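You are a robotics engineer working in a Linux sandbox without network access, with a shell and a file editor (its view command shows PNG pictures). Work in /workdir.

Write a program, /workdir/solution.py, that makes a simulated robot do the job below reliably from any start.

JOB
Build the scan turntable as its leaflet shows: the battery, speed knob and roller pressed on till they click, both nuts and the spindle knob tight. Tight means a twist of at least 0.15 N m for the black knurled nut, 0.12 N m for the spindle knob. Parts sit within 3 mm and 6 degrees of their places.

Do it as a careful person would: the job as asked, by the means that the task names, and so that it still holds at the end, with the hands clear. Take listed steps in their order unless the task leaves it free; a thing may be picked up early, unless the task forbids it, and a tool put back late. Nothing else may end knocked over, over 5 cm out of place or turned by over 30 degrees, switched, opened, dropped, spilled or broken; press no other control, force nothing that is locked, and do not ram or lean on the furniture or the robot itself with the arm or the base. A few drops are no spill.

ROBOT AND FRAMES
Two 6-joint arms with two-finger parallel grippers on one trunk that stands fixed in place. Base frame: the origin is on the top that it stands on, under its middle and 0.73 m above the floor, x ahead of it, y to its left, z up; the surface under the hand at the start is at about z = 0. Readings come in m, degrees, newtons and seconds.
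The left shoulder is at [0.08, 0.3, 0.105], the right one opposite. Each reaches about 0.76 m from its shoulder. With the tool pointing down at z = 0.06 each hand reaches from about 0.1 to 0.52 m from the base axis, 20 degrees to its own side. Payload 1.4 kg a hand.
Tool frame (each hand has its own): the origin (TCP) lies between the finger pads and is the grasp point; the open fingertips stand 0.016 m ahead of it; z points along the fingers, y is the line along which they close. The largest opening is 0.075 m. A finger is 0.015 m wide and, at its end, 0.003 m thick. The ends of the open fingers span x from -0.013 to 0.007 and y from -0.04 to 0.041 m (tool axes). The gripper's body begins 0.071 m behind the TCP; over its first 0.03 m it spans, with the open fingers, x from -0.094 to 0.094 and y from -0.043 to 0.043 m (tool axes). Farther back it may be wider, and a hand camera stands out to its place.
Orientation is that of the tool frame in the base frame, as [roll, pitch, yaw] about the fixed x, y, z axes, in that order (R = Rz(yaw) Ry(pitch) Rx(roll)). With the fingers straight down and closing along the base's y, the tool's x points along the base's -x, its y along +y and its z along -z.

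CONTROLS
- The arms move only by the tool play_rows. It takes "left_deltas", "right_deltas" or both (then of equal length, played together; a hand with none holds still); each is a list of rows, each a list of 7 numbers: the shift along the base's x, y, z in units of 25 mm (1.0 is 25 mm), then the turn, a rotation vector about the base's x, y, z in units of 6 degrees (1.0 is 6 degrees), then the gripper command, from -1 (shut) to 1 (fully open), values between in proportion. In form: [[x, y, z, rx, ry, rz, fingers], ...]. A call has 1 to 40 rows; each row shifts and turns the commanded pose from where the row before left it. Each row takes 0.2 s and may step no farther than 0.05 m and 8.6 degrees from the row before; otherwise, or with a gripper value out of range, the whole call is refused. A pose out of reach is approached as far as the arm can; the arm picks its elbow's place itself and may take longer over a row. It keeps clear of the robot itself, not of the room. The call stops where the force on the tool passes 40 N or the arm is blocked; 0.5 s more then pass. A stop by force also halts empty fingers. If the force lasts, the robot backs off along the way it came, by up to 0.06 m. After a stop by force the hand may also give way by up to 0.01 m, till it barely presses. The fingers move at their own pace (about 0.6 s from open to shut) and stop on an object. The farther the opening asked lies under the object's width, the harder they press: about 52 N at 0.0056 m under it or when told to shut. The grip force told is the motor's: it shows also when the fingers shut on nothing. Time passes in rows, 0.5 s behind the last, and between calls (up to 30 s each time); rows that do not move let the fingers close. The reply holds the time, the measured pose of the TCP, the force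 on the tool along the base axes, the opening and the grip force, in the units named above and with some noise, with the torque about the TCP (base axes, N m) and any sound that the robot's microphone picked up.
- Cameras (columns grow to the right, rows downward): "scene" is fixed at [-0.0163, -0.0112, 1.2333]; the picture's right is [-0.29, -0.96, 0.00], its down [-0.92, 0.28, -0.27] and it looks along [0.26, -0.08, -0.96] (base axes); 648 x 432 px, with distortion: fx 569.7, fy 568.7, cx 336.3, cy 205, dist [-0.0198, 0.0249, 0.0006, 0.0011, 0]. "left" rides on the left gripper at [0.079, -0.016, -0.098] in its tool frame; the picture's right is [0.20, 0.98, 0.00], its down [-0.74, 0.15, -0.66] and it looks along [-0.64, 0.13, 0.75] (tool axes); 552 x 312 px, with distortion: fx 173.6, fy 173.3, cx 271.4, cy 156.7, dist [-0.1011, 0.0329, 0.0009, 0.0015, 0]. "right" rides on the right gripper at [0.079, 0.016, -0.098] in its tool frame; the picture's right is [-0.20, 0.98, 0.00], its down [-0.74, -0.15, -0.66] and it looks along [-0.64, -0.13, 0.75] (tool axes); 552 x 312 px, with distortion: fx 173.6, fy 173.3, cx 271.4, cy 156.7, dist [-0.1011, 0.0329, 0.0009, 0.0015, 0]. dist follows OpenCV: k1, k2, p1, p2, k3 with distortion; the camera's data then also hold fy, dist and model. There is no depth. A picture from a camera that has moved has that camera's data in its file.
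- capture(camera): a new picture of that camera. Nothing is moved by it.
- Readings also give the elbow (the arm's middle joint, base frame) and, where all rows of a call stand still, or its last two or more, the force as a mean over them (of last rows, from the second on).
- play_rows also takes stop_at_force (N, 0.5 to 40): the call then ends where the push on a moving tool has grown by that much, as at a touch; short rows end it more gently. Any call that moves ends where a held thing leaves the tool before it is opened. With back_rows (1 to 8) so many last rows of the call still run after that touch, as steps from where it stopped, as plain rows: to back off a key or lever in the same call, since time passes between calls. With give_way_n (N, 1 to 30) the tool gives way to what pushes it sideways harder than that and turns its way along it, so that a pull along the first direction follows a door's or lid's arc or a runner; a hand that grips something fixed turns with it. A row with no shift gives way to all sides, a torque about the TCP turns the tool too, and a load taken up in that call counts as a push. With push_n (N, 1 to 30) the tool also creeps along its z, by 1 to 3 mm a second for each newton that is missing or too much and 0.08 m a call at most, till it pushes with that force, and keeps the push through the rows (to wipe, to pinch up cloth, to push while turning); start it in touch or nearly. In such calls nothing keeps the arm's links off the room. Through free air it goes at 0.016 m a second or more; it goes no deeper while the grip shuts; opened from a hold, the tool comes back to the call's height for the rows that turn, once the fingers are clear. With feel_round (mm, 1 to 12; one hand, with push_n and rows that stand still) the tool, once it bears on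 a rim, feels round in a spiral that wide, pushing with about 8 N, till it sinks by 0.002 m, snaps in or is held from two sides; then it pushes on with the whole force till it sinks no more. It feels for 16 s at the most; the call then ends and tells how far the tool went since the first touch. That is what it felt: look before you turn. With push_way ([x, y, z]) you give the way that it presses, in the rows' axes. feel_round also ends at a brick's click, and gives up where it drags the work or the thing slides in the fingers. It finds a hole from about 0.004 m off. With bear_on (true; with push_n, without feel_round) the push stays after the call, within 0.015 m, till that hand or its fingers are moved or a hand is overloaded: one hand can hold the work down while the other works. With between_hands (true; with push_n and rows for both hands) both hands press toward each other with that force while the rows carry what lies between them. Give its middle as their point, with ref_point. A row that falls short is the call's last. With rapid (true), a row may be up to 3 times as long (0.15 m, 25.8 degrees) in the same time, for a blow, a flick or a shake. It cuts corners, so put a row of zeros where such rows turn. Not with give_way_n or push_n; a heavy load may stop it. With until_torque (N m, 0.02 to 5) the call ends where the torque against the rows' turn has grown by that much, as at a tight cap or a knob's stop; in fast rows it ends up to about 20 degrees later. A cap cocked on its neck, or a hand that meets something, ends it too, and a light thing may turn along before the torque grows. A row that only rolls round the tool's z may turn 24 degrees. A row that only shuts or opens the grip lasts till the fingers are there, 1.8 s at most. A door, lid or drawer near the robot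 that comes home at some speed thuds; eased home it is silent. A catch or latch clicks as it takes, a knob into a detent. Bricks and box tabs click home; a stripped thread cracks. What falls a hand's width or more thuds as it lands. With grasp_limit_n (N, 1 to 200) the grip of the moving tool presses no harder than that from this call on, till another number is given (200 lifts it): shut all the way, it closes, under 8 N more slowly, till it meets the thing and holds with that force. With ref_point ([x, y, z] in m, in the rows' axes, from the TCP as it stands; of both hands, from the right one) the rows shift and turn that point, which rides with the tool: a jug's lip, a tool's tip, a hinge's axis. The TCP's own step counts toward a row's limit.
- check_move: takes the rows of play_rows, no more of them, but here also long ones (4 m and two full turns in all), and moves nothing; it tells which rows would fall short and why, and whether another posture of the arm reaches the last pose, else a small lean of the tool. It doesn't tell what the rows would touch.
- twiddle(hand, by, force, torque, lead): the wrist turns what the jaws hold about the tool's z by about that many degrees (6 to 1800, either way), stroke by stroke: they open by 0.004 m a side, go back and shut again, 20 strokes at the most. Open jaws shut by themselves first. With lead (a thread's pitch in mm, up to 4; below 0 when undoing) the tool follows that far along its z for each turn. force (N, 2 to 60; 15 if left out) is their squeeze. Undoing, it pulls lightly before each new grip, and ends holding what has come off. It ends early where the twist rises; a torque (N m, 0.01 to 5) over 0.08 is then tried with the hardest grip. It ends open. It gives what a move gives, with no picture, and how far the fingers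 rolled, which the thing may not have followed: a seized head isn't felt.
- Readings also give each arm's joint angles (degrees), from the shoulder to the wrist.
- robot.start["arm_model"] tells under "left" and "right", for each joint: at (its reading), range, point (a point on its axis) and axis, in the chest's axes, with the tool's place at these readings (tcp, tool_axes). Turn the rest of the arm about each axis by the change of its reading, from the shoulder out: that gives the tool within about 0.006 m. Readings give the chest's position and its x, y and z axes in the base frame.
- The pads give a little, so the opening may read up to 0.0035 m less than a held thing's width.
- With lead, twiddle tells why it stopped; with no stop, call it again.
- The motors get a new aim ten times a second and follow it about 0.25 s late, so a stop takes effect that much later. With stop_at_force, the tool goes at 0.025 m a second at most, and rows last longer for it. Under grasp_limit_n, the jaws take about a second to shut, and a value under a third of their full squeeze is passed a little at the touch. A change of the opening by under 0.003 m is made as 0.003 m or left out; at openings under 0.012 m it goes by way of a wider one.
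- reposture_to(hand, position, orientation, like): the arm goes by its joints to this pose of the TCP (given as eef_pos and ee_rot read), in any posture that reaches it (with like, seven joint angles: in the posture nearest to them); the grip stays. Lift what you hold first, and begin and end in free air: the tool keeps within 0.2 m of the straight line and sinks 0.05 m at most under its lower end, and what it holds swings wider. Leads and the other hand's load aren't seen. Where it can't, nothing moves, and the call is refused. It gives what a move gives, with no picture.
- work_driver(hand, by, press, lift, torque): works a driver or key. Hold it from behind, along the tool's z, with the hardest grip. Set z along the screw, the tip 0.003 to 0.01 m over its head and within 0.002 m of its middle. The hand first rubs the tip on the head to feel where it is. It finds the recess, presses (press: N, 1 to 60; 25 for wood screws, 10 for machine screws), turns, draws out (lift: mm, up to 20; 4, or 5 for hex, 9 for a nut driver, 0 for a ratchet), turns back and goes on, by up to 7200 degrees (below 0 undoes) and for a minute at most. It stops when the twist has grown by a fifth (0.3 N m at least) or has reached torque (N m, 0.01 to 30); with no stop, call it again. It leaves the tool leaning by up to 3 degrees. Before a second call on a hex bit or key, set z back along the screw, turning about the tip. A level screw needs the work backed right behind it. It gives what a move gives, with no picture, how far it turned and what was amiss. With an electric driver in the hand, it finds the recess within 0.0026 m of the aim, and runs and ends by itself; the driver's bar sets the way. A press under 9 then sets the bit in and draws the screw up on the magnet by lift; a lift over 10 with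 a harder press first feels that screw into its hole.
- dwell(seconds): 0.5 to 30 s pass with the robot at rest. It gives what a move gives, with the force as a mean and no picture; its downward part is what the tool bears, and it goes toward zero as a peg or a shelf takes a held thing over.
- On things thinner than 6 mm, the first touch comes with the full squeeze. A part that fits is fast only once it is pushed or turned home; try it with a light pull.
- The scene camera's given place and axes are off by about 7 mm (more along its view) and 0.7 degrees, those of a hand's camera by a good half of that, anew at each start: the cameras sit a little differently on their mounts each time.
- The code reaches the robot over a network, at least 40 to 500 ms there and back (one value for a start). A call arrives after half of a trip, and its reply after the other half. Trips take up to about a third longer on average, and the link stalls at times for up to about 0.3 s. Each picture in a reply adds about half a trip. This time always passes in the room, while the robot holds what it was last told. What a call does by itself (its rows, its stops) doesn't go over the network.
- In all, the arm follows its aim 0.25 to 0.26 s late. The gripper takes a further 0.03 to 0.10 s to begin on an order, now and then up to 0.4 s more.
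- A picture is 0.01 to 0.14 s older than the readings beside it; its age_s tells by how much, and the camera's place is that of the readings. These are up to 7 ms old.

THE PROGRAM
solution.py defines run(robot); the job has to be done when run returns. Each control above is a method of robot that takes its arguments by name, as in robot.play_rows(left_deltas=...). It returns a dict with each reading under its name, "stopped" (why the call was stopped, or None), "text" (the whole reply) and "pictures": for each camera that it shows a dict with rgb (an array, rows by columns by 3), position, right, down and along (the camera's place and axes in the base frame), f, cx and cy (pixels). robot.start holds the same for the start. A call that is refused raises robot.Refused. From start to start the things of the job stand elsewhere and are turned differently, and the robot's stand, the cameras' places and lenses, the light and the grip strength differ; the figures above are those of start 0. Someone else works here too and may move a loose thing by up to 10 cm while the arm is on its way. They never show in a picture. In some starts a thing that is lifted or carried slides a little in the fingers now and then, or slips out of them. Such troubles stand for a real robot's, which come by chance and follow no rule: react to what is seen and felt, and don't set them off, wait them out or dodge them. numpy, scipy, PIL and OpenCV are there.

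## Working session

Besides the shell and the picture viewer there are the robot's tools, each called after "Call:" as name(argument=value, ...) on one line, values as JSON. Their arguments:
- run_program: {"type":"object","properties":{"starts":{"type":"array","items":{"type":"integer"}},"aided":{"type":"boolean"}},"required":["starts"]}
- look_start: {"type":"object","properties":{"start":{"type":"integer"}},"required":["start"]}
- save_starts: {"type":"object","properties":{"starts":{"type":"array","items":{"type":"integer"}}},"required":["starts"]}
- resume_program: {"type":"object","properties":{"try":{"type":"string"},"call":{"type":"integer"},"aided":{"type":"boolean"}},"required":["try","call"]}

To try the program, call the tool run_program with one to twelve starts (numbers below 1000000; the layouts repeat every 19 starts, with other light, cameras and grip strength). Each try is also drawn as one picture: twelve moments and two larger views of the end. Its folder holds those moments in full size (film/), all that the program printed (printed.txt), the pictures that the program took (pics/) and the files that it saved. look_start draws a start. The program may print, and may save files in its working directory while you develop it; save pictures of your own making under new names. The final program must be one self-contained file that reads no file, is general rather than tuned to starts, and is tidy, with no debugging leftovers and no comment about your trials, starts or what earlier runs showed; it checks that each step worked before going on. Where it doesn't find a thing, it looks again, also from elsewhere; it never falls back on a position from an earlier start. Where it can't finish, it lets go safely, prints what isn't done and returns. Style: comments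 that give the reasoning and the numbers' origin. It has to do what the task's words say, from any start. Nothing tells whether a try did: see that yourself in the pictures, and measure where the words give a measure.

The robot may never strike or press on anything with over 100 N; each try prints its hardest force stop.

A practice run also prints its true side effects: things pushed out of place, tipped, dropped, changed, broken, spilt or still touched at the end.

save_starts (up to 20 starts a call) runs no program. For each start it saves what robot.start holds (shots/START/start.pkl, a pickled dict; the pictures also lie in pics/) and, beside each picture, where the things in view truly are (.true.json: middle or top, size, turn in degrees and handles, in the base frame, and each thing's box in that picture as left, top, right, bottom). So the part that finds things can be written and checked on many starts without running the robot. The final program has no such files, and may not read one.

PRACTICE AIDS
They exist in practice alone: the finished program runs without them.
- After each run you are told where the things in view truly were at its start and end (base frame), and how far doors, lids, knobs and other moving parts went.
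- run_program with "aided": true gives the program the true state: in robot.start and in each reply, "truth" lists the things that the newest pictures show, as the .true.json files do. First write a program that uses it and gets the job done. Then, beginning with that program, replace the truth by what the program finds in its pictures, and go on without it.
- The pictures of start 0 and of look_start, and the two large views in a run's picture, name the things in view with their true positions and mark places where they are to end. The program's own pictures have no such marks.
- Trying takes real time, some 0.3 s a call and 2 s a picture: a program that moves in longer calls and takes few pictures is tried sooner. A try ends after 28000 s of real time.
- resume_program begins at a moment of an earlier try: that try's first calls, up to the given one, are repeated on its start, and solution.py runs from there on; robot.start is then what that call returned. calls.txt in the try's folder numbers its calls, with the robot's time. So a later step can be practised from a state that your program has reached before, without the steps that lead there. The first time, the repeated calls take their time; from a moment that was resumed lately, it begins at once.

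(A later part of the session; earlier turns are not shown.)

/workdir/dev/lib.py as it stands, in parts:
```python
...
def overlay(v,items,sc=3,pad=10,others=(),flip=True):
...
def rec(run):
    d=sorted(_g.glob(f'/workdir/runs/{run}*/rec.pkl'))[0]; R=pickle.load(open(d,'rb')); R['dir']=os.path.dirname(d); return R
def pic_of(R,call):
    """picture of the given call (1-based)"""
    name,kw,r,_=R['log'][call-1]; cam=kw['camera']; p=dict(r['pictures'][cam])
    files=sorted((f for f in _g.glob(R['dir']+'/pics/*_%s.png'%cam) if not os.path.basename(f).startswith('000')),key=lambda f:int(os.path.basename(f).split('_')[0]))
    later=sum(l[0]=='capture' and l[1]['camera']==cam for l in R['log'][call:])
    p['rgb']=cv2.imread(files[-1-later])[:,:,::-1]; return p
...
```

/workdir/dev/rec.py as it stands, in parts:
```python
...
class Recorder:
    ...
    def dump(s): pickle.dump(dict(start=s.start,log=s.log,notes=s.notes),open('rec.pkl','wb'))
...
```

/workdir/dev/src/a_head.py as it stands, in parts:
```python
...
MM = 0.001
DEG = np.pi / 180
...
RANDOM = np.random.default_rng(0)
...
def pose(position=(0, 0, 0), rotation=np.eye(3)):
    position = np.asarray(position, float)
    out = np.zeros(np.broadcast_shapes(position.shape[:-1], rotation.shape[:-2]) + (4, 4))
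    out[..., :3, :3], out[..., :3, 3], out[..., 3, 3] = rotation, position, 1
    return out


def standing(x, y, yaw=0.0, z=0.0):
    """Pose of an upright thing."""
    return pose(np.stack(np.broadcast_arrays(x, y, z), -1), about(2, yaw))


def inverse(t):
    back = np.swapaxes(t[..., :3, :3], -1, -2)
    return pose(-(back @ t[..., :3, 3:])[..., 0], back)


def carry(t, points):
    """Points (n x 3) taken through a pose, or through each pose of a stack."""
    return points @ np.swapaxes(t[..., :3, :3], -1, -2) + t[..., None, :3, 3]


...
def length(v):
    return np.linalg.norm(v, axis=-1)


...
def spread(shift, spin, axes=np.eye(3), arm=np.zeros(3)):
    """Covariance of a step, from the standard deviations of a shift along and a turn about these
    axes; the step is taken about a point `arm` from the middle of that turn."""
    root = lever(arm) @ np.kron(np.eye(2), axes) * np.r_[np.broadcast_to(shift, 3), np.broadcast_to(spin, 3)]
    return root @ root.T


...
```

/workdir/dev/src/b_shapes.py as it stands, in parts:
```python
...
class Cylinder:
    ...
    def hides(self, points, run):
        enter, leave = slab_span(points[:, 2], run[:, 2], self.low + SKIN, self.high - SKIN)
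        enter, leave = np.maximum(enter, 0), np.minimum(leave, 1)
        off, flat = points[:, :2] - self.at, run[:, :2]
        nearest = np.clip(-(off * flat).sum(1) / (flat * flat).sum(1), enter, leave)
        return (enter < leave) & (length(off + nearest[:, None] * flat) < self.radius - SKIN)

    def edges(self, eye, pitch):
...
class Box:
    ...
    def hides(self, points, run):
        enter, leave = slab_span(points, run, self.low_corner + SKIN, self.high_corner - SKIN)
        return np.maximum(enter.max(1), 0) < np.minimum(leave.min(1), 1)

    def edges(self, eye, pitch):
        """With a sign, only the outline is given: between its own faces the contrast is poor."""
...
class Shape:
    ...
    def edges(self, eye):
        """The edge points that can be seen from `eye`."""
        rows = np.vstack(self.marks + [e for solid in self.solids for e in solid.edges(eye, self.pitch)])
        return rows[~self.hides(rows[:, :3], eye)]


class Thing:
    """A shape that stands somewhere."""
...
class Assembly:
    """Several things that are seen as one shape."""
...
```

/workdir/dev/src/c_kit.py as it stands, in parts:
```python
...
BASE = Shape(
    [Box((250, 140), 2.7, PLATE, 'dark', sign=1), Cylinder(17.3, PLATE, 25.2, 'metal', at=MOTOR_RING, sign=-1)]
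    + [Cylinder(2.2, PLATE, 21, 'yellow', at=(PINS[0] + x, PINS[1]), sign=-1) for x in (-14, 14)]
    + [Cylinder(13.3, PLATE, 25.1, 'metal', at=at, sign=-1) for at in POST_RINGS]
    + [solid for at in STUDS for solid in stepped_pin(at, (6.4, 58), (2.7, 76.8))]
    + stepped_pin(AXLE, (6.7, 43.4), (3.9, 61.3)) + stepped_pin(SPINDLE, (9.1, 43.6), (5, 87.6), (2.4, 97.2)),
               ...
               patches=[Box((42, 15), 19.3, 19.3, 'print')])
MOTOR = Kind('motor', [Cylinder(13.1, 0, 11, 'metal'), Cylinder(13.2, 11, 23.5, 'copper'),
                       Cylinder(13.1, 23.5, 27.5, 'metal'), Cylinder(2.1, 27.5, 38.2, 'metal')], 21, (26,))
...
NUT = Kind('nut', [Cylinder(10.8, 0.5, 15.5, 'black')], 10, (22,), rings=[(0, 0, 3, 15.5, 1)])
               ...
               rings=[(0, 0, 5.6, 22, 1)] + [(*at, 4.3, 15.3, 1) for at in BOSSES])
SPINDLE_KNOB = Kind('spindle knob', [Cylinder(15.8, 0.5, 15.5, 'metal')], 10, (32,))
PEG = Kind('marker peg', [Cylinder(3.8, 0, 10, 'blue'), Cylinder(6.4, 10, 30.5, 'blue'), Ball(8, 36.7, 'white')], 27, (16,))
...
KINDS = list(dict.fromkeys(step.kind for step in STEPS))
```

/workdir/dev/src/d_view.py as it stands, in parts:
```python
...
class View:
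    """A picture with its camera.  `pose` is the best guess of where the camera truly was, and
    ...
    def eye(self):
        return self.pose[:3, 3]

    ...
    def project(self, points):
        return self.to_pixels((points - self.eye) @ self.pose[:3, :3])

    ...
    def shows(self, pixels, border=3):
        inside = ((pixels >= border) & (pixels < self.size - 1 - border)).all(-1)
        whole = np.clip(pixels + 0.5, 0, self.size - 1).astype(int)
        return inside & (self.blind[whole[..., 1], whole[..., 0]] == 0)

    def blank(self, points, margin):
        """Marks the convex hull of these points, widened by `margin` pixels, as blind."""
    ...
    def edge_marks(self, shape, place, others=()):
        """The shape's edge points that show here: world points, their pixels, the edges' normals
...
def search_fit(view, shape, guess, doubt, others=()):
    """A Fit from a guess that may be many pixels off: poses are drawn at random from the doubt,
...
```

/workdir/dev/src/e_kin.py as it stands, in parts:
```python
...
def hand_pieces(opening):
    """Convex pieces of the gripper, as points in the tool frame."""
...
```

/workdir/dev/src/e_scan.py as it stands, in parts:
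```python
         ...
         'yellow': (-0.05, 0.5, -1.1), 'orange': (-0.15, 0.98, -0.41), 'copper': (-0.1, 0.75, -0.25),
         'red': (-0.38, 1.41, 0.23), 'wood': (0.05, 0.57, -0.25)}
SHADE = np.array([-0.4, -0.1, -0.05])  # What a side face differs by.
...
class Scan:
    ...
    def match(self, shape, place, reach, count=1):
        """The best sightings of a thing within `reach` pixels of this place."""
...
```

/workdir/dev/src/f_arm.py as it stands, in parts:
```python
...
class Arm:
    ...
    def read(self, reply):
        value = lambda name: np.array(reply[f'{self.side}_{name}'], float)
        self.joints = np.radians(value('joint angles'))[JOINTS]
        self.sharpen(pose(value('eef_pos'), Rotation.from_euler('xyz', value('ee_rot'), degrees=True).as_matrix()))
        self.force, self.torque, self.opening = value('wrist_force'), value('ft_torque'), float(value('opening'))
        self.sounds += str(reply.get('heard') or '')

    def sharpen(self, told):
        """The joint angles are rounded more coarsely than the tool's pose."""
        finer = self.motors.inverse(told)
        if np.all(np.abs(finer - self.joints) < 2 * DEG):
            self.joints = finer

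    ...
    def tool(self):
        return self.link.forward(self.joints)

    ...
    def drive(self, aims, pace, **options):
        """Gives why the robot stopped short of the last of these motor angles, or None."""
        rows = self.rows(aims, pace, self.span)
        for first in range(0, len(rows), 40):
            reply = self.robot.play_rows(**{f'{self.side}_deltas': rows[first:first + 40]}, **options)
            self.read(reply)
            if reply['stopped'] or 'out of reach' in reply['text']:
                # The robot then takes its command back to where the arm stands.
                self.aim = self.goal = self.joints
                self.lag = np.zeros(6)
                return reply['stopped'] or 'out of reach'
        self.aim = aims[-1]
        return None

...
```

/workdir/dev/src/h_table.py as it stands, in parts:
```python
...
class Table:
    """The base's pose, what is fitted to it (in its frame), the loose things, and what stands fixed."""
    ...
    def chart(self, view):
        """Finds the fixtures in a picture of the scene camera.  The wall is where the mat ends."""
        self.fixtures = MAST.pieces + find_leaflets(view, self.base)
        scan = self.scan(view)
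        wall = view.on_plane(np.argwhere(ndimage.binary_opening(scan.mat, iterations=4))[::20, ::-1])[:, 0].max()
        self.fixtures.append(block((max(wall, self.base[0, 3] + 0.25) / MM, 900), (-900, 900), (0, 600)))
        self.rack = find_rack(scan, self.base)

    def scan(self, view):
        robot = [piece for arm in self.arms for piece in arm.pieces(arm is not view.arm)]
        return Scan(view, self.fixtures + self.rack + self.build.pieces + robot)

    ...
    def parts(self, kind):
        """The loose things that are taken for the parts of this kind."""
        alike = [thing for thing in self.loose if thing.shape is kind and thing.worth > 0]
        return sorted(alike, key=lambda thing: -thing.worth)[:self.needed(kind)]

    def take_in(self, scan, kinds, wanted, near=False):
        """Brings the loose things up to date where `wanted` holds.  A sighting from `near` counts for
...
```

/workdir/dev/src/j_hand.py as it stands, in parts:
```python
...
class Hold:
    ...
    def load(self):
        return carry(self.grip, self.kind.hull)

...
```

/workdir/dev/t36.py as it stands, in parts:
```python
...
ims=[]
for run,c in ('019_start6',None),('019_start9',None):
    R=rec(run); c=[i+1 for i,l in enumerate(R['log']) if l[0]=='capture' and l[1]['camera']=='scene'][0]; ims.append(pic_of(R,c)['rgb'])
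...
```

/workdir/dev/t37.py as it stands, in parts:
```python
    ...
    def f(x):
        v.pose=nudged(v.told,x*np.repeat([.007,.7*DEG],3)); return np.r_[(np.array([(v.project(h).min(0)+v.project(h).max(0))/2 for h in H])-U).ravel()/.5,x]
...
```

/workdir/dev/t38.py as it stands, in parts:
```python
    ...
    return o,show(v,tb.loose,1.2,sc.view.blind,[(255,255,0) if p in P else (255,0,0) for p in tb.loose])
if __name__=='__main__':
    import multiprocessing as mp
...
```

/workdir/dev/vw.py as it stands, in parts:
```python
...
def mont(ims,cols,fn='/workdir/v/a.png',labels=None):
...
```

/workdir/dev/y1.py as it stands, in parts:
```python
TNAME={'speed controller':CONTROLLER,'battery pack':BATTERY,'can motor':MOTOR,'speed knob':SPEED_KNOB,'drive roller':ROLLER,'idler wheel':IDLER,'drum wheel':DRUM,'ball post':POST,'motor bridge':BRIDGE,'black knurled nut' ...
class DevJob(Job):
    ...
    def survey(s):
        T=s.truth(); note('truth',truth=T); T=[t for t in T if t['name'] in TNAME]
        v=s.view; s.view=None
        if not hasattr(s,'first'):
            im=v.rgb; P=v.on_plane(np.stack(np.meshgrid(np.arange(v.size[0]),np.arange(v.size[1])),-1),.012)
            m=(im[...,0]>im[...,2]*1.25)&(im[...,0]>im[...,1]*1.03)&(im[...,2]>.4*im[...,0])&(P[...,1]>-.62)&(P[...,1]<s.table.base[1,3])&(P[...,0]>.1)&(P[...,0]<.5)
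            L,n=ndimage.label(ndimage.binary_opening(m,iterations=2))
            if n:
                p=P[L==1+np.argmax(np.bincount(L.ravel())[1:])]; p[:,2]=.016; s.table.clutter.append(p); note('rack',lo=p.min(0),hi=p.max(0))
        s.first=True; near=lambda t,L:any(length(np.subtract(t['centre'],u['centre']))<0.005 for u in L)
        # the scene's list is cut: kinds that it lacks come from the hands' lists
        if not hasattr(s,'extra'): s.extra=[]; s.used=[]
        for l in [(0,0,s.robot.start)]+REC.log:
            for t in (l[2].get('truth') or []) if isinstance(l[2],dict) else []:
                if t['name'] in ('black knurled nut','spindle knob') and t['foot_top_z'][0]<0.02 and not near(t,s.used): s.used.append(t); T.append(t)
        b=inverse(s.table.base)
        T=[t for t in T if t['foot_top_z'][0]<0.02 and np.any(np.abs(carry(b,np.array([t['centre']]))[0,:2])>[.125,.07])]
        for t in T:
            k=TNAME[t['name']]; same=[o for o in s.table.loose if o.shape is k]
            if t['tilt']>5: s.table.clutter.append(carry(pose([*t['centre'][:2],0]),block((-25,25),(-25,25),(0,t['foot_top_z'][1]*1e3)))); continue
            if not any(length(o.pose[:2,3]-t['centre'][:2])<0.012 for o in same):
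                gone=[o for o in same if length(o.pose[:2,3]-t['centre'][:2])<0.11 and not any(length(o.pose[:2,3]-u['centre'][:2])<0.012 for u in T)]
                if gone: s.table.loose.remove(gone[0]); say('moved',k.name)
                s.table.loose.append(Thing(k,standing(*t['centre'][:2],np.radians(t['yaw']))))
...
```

View /workdir/start0/pics/000_scene.png

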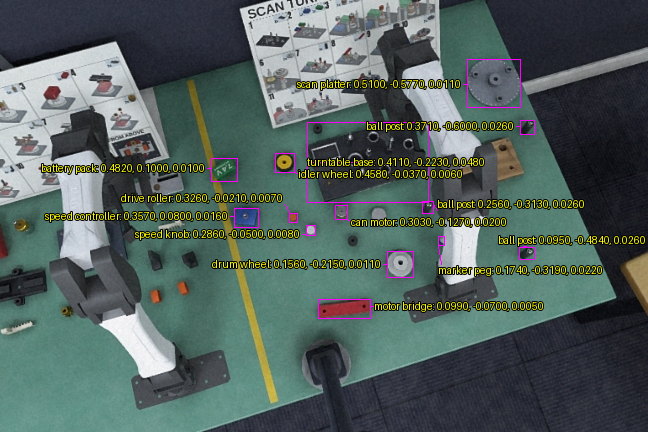

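```bash
cd /workdir/dev; cat t31.py; cat > t42.py <<'EOF'
"""near views: edge match and colour quality of each kind on each true thing"""
from t38 import *
import io
def ck(path):
    class U(pickle.Unpickler):
        def persistent_load(s,k): return globals().get(k) or type(k,(),{})
    return U(open(path,'rb')).load()
def views(run,minz=.16):
    R=rec(run); J=ck(sorted(glob.glob(R['dir']+'/ck_*.pkl'),key=lambda f:int(f.split('_')[-1][:-4]))[0]); A={a.side:a for a in J.arms}; last=None
    for i,(name,kw,r,_) in enumerate(R['log']):
        if name=='play_rows' and isinstance(r,dict):
            for a in A.values(): a.read(r)
        if name=='capture' and kw['camera']!='scene':
            a=A[kw['camera']]; v=View(pic_of(R,i+1)); a.sharpen(v.told@inverse(a.told_mount)); v.arm,v.joints,v.pose=a,a.joints,a.tool@a.mount
            for p in hand_pieces(a.opening): v.blank(carry(a.tool,p),3)
            if v.eye[2]>minz and a.opening>.03: yield i+1,v,r.get('truth') or [],J
def one(run):
    out=[]
    for c,v,T,J in views(run):
        if c>45: break
        tb=Table(J.table.base,J.arms); sc=tb.scan(v)
        for t in T:
            if t['name'] not in TNAME or t['foot_top_z'][0]>.005: continue
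            pl=standing(*t['centre'][:2],np.radians(t['yaw'])); d=length(pl[:3,3]-v.eye)
            if d>.33 or RANDOM.random()<.4: continue
            for k in KINDS:
                if k is not TNAME[t['name']] and not .6<k.radius/TNAME[t['name']].radius<1.6: continue
                t0=time.time(); f=search_fit(v,k,pl,spread(np.array([4,4,1.5])*MM,[.3*DEG,.3*DEG,.01*DEG if k.period==15 else 8*DEG]),[tb.build]); t1=time.time()
                full=len(Thing(k,f.pose).edges(v.eye)); q=sc.match(k,f.pose,2)
                out.append((run,c,TNAME[t['name']].name,k.name,d,f.count/full,f.match,q[0].quality if q else 0,length(f.pose[:2,3]-pl[:2,3]),t1-t0))
    return out
if __name__=='__main__':
    import multiprocessing as mp
    O=sum(mp.Pool(2).map(one,['019_start1','019_start6','019_start9']),[]); pickle.dump(O,open('t42.pkl','wb'))
    for k in KINDS:
        r=np.array([o[4:] for o in O if o[2]==o[3]==k.name and o[5]>.7]); w=[o for o in O if o[3]==k.name!=o[2] and o[5]>.7]; w.sort(key=lambda o:-o[6]-o[7])
        print(k.name[-8:],len(r),*(['m',np.percentile(r[:,2],[0,20,50]),'q',np.percentile(r[:,3],[0,20,50]),'sum',np.percentile(r[:,2]+r[:,3],[0,20,50]),'e%.0f t%.2f'%(r[:,4].max()*1e3,r[:,5].mean())] if len(r) else []),'|',['%s %.2f %.2f'%(o[2][-6:],o[6],o[7]) for o in w[:3]])
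EOF
time python t42.py; python - <<'EOF'
import sys; sys.path.insert(0,'/workdir/dev')
from lib import *
for run in ['019_start1','019_start6','019_start9']:
    R=rec(run); print(run,[(i+1,l[2]['heard']) for i,l in enumerate(R['log']) if isinstance(l[2],dict) and l[2].get('heard')])
EOF
```

```text
from lib import *
exec(open('y1.py').read().split('class')[0])
class Rb:
    def __init__(s,st): s.start=pickle.load(open(f'/workdir/shots/{st}/start.pkl','rb'))
def truth(st):
    T=[]
    for f in sorted(__import__('glob').glob(f'/workdir/shots/{st}/pics/*.true.json'))[::-1]: T+=[t for t in json.load(open(f))['things'] if not any(t['centre']==u['centre'] for u in T)]
    return T
if __name__=='__main__':
  for st in range(19):
    T=truth(st); b=[t for t in T if 'base' in t['name']][0]; tb=Table(standing(*b['centre'][:2],np.radians(b['yaw']))); r=Rb(st); arms=[Arm(r,d) for d in('left','right')]
    tb.loose=[Thing(TNAME[t['name']],standing(*t['centre'][:2],np.radians(t['yaw']))) for t in T if t['name'] in TNAME]; ter={a:tb.terrain(a) for a in arms}; o=[]
    for p in tb.loose:
        c=[(grip_costs(a,ter[a],p.shape,p.pose)+np.where(np.isin(YAWS,list(p.shape.grips)),0,np.inf)).min() for a in arms]
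        if min(c)>2.2: o.append('%s(%.0f,%.0f) %.1f %.1f'%(p.shape.name,*(p.pose[:2,3]*1e3),*c))
    print(st,len(tb.loose),b['centre'][:2],b['yaw'],o)
ntroller 4 m [0.92 0.92 0.93] q [0.44 0.59 0.7 ] sum [1.39 1.53 1.64] e3 t0.11 | ['attery 0.62 -0.60', 'attery 0.49 -0.84', 'attery 0.43 -0.79']
battery 9 m [0.58 0.88 0.91] q [0.09 0.44 0.48] sum [0.67 1.32 1.39] e7 t0.08 | ['roller 0.74 -0.53', 'roller 0.64 -0.59', 'roller 0.70 -0.83']
motor 0 | ['l post 0.33 -0.01', 'l post 0.37 -0.20', 'l post 0.35 -0.24']
eed knob 2 m [0.88 0.88 0.89] q [0.75 0.77 0.81] sum [1.63 1.65 1.7 ] e1 t0.05 | ['er peg 0.53 0.49', 'er peg 0.52 0.41', 'er peg 0.51 0.42']
roller 9 m [0.82 0.87 0.91] q [0.8  0.87 0.94] sum [1.71 1.71 1.84] e4 t0.05 | ['er peg 0.64 -0.42', 'er peg 0.64 -0.41', 'er peg 0.64 -0.75']
idler 0 | ['drum 0.47 -0.63', 'attery 0.43 -0.71', 'attery 0.40 -0.77']
drum 2 m [0.86 0.87 0.88] q [0.7  0.74 0.81] sum [1.56 1.61 1.69] e3 t0.13 | ['roller 0.36 -0.22', 'roller 0.33 -0.34', 'roller 0.28 -0.34']
all post 4 m [0.85 0.86 0.88] q [0.8  0.81 0.82] sum [1.65 1.67 1.71] e3 t0.06 | ['roller 0.33 0.13', 'er peg 0.31 0.13', 'er peg 0.45 -0.05']
bridge 3 m [0.9  0.91 0.92] q [0.2  0.26 0.35] sum [1.16 1.2  1.27] e2 t0.13 | ['latter 0.33 -0.20']
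nut 0 | ['l post 0.42 0.66', 'l post 0.36 0.69', 'l post 0.36 0.62']
platter 0 | ['bridge 0.13 0.03', 'bridge 0.11 0.03', 'bridge 0.14 -0.01']
dle knob 0 | []
rker peg 14 m [0.84 0.88 0.9 ] q [0.56 0.65 0.77] sum [1.48 1.56 1.65] e3 t0.06 | ['roller 0.52 -0.16', 'l post 0.41 -0.20', 'l post 0.56 -0.46']
019_start1 [(73, 'snap'), (119, 'snap'), (143, 'snap')]
019_start6 [(70, 'snap'), (155, 'snap'), (174, 'snap')]
019_start9 [(68, 'snap'), (105, 'snap'), (126, 'snap')]
real	0m22.926s
user	0m37.265s
sys	0m0.805s
```

```bash
cd /workdir/dev; sed -i 's/        if c>45: break\n//; /if c>45: break/d; s/if d>.33 or RANDOM.random()<.4: continue/if d>.36 or RANDOM.random()<.3: continue/; s/def views(run,minz=.16)/def views(run,minz=.13)/' t42.py; time python t42.py; python - <<'EOF'
import pickle,numpy as np
O=pickle.load(open('/workdir/dev/t42.pkl','rb'))
print([(o[0][-1],o[1],o[2][-5:],round(o[4],2),round(o[5],2),round(float(o[6]),2),round(float(o[7]),2)) for o in O if o[2]==o[3] and o[5]>.7 and (o[6]<.65 or o[6]+o[7]<1.15)])
EOF
```

```text
ntroller 8 m [0.92 0.92 0.93] q [0.44 0.74 0.91] sum [1.39 1.68 1.83] e3 t0.11 | ['attery 0.62 -0.60', 'attery 0.52 -0.79', 'attery 0.48 -0.80']
battery 13 m [0.58 0.83 0.9 ] q [0.09 0.55 0.73] sum [0.67 1.45 1.61] e7 t0.08 | ['roller 0.73 -0.53', 'roller 0.66 -0.57', 'roller 0.64 -0.59']
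motor 6 m [0.54 0.69 0.72] q [0.06 0.3  0.63] sum [0.6  1.02 1.38] e3 t0.11 | ['l post 0.37 -0.07', 'l post 0.37 -0.20', 'l post 0.34 -0.23']
eed knob 2 m [0.88 0.88 0.89] q [0.75 0.77 0.81] sum [1.63 1.65 1.7 ] e1 t0.05 | ['er peg 0.74 0.85', 'er peg 0.56 0.70', 'er peg 0.60 0.57']
roller 15 m [0.83 0.91 0.95] q [0.78 0.88 0.97] sum [1.71 1.76 1.92] e5 t0.05 | ['l post 0.76 0.00', 'motor 0.68 -0.11', 'er peg 0.51 -0.03']
idler 0 | ['attery 0.35 -0.43', 'attery 0.33 -0.45', 'drum 0.47 -0.63']
drum 9 m [0.82 0.85 0.91] q [-0.72  0.71  0.76] sum [0.25 1.59 1.65] e4 t0.12 | ['roller 0.43 -0.25', 'roller 0.34 -0.29', 'roller 0.33 -0.34']
all post 22 m [0.78 0.85 0.91] q [0.53 0.64 0.78] sum [1.42 1.53 1.64] e6 t0.06 | ['motor 0.39 0.31', 'er peg 0.45 0.23', 'er peg 0.61 0.04']
bridge 7 m [0.9  0.91 0.92] q [0.   0.22 0.35] sum [0.93 1.18 1.27] e3 t0.13 | ['latter 0.29 -0.10', 'latter 0.21 -0.04', 'latter 0.23 -0.06']
nut 0 | ['l post 0.58 0.67', 'l post 0.72 0.48', 'l post 0.60 0.60']
platter 6 m [0.79 0.8  0.83] q [0.72 0.86 0.86] sum [1.54 1.66 1.7 ] e3 t0.17 | ['bridge 0.12 0.23', 'bridge 0.19 0.14', 'bridge 0.13 0.03']
dle knob 0 | ['motor 0.76 0.69', 'motor 0.87 0.46', 'motor 0.90 0.43']
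rker peg 64 m [0.78 0.84 0.88] q [0.4  0.61 0.78] sum [1.32 1.49 1.63] e6 t0.06 | ['roller 0.55 0.14', 'roller 0.49 -0.09', 'roller 0.52 -0.16']
[('1', 97, 'drum', np.float64(0.31), 0.84, 0.97, -0.72), ('1', 123, 'ridge', np.float64(0.23), 1.0, 0.92, 0.0), ('6', 15, 'ttery', np.float64(0.24), 1.0, 0.58, 0.09), ('6', 79, 'motor', np.float64(0.19), 1.0, 0.72, 0.3), ('6', 81, 'motor', np.float64(0.16), 1.0, 0.54, 0.06)]
real	1m1.415s
user	1m49.533s
sys	0m2.224s
```

```bash
cd /workdir/dev; cat > t43.py <<'EOF'
from t42 import *
ims=[]
for run,calls in(('019_start6',(15,79,81)),('019_start1',(97,123))):
  for c,v,T,J in views(run):
    if c not in calls: continue
    nm={15:'battery pack',79:'can motor',81:'can motor',97:'drum wheel',123:'motor bridge'}[c]
    t=[t for t in T if t['name']==nm][0]; k=TNAME[nm]; pl=standing(*t['centre'][:2],np.radians(t['yaw']))
    f=search_fit(v,k,pl,spread(np.array([4,4,1.5])*MM,[.3*DEG,.3*DEG,.01*DEG if k.period==15 else 8*DEG]))
    for it in ([(k,f.pose)],):
        im=overlay(v,it,5,12); ims.append(cv2.resize(im,None,fx=260/max(im.shape),fy=260/max(im.shape)))
    u=v.project(carry(f.pose,k.hull)); lo=np.maximum(u.min(0)-12,0).astype(int); hi=(u.max(0)+12).astype(int); im=gam(v.rgb.astype(np.uint8))[lo[1]:hi[1],lo[0]:hi[0]][::-1,::-1]; ims.append(cv2.resize(im,None,fx=260/max(im.shape),fy=260/max(im.shape),interpolation=cv2.INTER_CUBIC))
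mont(ims,4)
EOF
python t43.py
```

```text
(no output)
```

View /workdir/v/a.png

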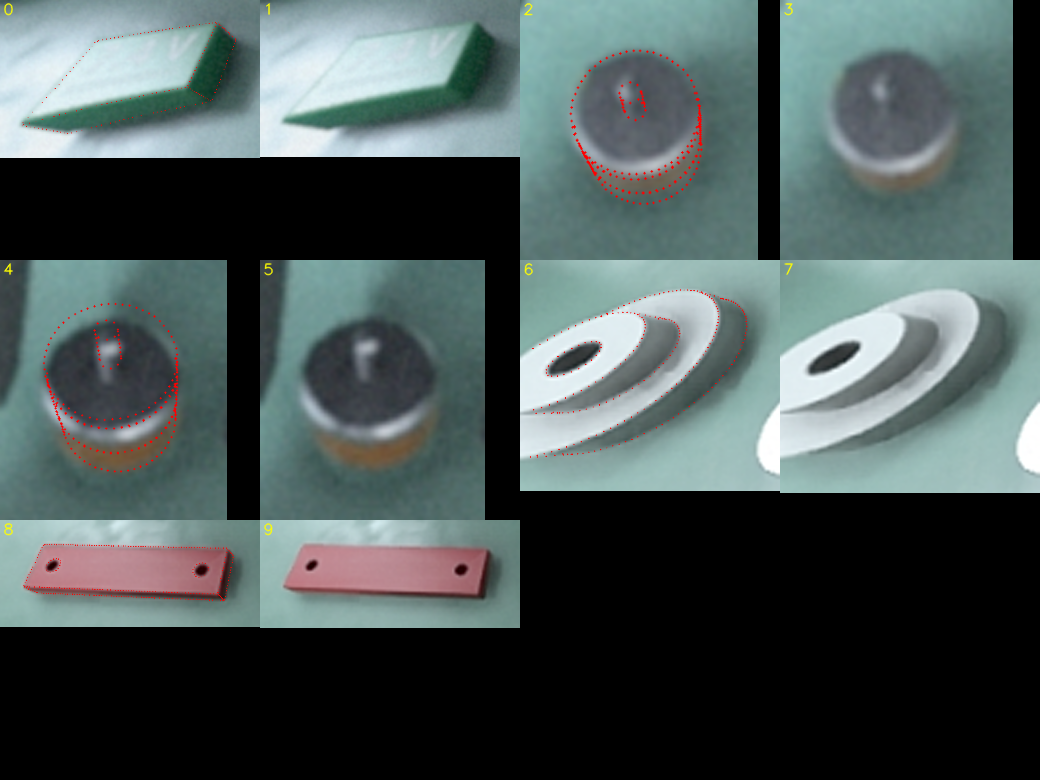

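```bash
cd /workdir/dev; cat > t44.py <<'EOF'
from t42 import *
ims=[]
for run in ('019_start1','019_start6','019_start9'):
  R=rec(run); K={}
  for l in [(0,0,R['start'])]+R['log']:
    for t in (l[2].get('truth') or []) if isinstance(l[2],dict) else []:
        if t['name'] in('spindle knob','can motor') and t['foot_top_z'][0]<.005: K[t['name']]=t
  for nm,t in K.items():
    k=TNAME[nm]; pl=standing(*t['centre'][:2],0); C=[]
    for c,v,T,J in views(run,.08):
        if nm=='can motor' and c>110: break
        if v.shows(v.project(carry(pl,k.hull))).all() and not Thing(Assembly([Thing(BASE,np.eye(4))]),J.table.base).hides(pl[None,:3,3],v.eye)[0]: C.append((length(pl[:3,3]-v.eye),c,v))
    for d,c,v in sorted(C,key=lambda x:x[0])[:4]:
        u=v.project(carry(pl,k.hull)); lo=np.maximum(u.min(0)-8,0).astype(int); hi=(u.max(0)+8).astype(int); im=gam(v.rgb.astype(np.uint8))[lo[1]:hi[1],lo[0]:hi[0]][::-1,::-1]; ims.append(cv2.resize(im,None,fx=160/max(im.shape),fy=160/max(im.shape),interpolation=cv2.INTER_CUBIC))
mont(ims,6)
EOF
python t44.py
```

```text
(no output)
```

View /workdir/v/a.png

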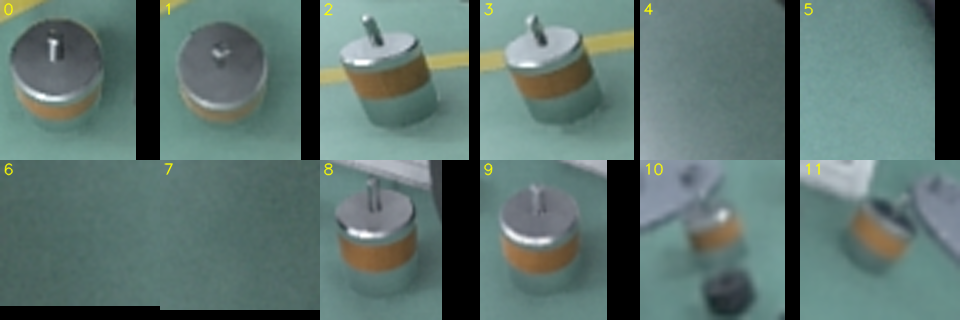

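```bash
cd /workdir/dev; python - <<'EOF'
import re
p='src/b_shapes.py'; s=open(p).read()
s=s.replace('''        """The edge points that can be seen from `eye`."""
        rows = np.vstack(self.marks + [e for solid in self.solids for e in solid.edges(eye, self.pitch)])
''','''        """The edge points that can be seen from `eye`.  A side that mirrors its surroundings shows none."""
        plain = [solid for solid in self.solids if solid.colour != 'mirror']
        rows = np.vstack(self.marks + [edge for solid in plain for edge in solid.edges(eye, self.pitch)])
''')
open(p,'w').write(s)
p='src/c_kit.py'; s=open(p).read()
s=s.replace("Cylinder(13.1, 0, 11, 'metal')","Cylinder(13.1, 0, 11, 'mirror')"); open(p,'w').write(s)
p='src/e_scan.py'; s=open(p).read()
s=s.replace("'wood': (0.05, 0.57, -0.25)}","'wood': (0.05, 0.57, -0.25), 'mirror': (0.28, 0.14, 0.07)}"); open(p,'w').write(s)
EOF
cat > t44.py <<'EOF'
from t42 import *
ims=[]
for run in ('019_start1','019_start6','019_start9'):
  R=rec(run); c=[i+1 for i,l in enumerate(R['log']) if l[0]=='capture' and l[1]['camera']=='scene'][1]; V=list(views(run,.08)); J=V[0][3]
  v=View(pic_of(R,c)); fix(v,J.table.base); tb=Table(J.table.base,[]); tb.chart(v); tb.take_in(tb.scan(v),KINDS,tb.is_ours)
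  for k in SPINDLE_KNOB,NUT:
    pl=tb.parts(k)[0].pose; C=[]; print(run,k.name,pl[:2,3],tb.parts(k)[0].quality)
    for c,v,T,J in V:
        if v.shows(v.project(carry(pl,k.hull))).all() and not Thing(Assembly([Thing(BASE,np.eye(4))]),J.table.base).hides(pl[None,:3,3],v.eye)[0]: C.append((length(pl[:3,3]-v.eye),c,v))
    for d,c,v in sorted(C,key=lambda x:x[0])[:4 if k is SPINDLE_KNOB else 2]:
        f=search_fit(v,k,pl,spread(np.array([4,4,1.5])*MM,.3*DEG)); print(' %.2f'%f.match,end='')
        u=v.project(carry(pl,k.hull)); lo=np.maximum(u.min(0)-8,0).astype(int); hi=(u.max(0)+8).astype(int); im=gam(v.rgb.astype(np.uint8))[lo[1]:hi[1],lo[0]:hi[0]][::-1,::-1]; ims.append(cv2.resize(im,None,fx=160/max(im.shape),fy=160/max(im.shape),interpolation=cv2.INTER_CUBIC))
mont(ims,6)
EOF
python t44.py
```

```text
019_start1 spindle knob [ 0.24 -0.07] 0.7877011299133301
 0.79 0.75 0.70 0.70019_start1 nut [0.52 0.05] 0.903638482093811
 0.80 0.84019_start6 spindle knob [0.17 0.18] 0.8839570879936218
 0.78 0.77 0.81 0.82019_start6 nut [ 0.19 -0.11] 0.8883765339851379
 0.63 0.73019_start9 spindle knob [ 0.2  -0.14] 0.8368499875068665
 0.66 0.70 0.76 0.77019_start9 nut [0.26 0.1 ] 0.9405642151832581
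 0.74 0.79
```

View /workdir/v/a.png

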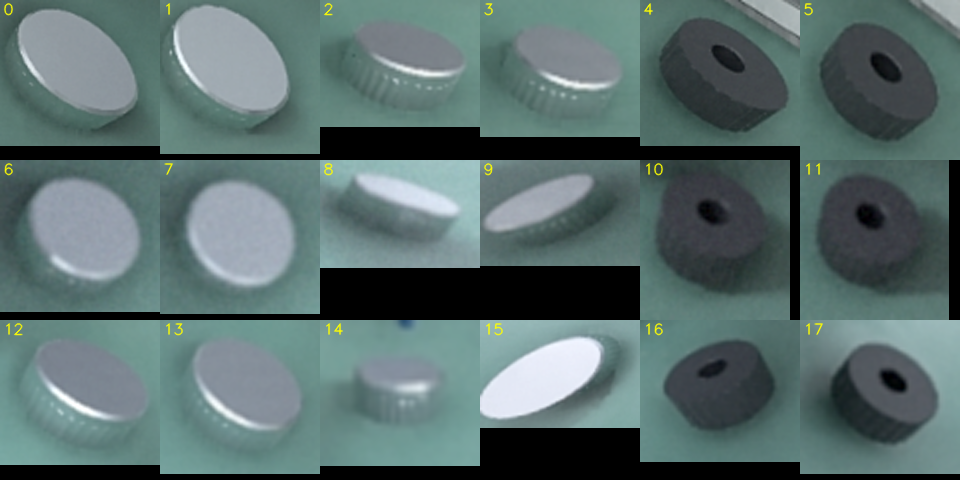

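```bash
cd /workdir/dev; sed -i "s/\[Cylinder(15.8, 0.5, 15.5, 'metal')\]/[Cylinder(15.8, 0.5, 13.5, 'mirror'), Cylinder(15.6, 13.5, 15.5, 'metal')]/" src/c_kit.py
cat > t45.py <<'EOF'
from t42 import *
def one(run):
    out=[]; R=rec(run); c=[i+1 for i,l in enumerate(R['log']) if l[0]=='capture' and l[1]['camera']=='scene'][1]; V=list(views(run)); J=V[0][3]
    v=View(pic_of(R,c)); fix(v,J.table.base); tb=Table(J.table.base,[]); tb.chart(v); tb.take_in(tb.scan(v),KINDS,tb.is_ours)
    P=[p for k in KINDS for p in tb.parts(k)]; gone=[(n['call'],n['pose'][:2,3]) for n in R['notes'] if n['tag']=='low']
    for c,v,T,J in V:
        tb=Table(J.table.base,J.arms); sc=tb.scan(v)
        for p in P:
            pl=p.pose; d=length(pl[:3,3]-v.eye)
            if d>.33 or any(c>g and length(q-pl[:2,3])<.015 for g,q in gone) or len(v.edge_marks(p.shape,pl,[tb.build])[0])<.8*len(p.edges(v.eye)): continue
            o={}
            for k in KINDS:
                if not .6<k.radius/p.shape.radius<1.6: continue
                f=search_fit(v,k,pl,spread(np.array([4,4,1.5])*MM,[.3*DEG,.3*DEG,.01*DEG if k.period==15 else 8*DEG]),[tb.build]); q=sc.match(k,f.pose,2)
                o[k.name]=(f.match,q[0].quality if q else 0,q[0].gain if q else 0)
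            out.append((run,c,p.shape.name,d,o))
    return out
if __name__=='__main__':
    import multiprocessing as mp
    if len(sys.argv)>1: O=sum(mp.Pool(2).map(one,['019_start1','019_start6','019_start9']),[]); pickle.dump(O,open('t45.pkl','wb'))
    O=pickle.load(open('t45.pkl','rb')); print(len(O))
    for nm,f in dict(m=lambda m,q,g:m,sum=lambda m,q,g:m+q,g=lambda m,q,g:g,gm=lambda m,q,g:g*m,gm2=lambda m,q,g:g*m*m,gmq=lambda m,q,g:g*m*max(q,0)).items():
        bad=[(o[0][-1],o[1],o[2][-5:],max(o[4],key=lambda k:f(*o[4][k]))[-5:]) for o in O if max(o[4],key=lambda k:f(*o[4][k]))!=o[2]]; print(nm,len(bad),bad[:8] if nm in('gm','gm2') else '')
    for k in KINDS:
        r=np.array([o[4][k.name] for o in O if o[2]==k.name])
        if len(r): print(k.name[-8:],len(r),np.percentile(r[:,0],[0,10,50]),np.percentile(r[:,1],[0,10,50]))
EOF
time python t45.py run
```

```text
215
m 9 
sum 2 
g 4 
gm 3 [('1', 97, 'ridge', 'atter'), ('6', 79, 'motor', 'nut'), ('6', 81, 'motor', 'nut')]
gm2 2 [('1', 97, 'drum', 'idler'), ('1', 97, 'ridge', 'atter')]
gmq 4 
ntroller 9 [0.92 0.92 0.93] [0.44 0.57 0.8 ]
battery 16 [0.58 0.84 0.91] [0.08 0.43 0.62]
motor 6 [0.61 0.66 0.73] [0.21 0.26 0.65]
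eed knob 4 [0.87 0.87 0.88] [0.68 0.7  0.81]
roller 16 [0.82 0.87 0.93] [0.81 0.85 0.96]
drum 7 [0.86 0.88 0.91] [-0.71  0.14  0.73]
all post 29 [0.85 0.87 0.92] [0.53 0.58 0.75]
bridge 12 [0.49 0.9  0.93] [-0.22  0.02  0.36]
nut 31 [0.68 0.76 0.8 ] [0.21 0.67 0.84]
platter 7 [0.8  0.8  0.83] [0.71 0.72 0.86]
dle knob 12 [0.67 0.69 0.82] [0.29 0.54 0.78]
rker peg 66 [0.66 0.83 0.88] [0.09 0.52 0.79]
real	1m1.969s
user	1m44.403s
sys	0m2.185s
```

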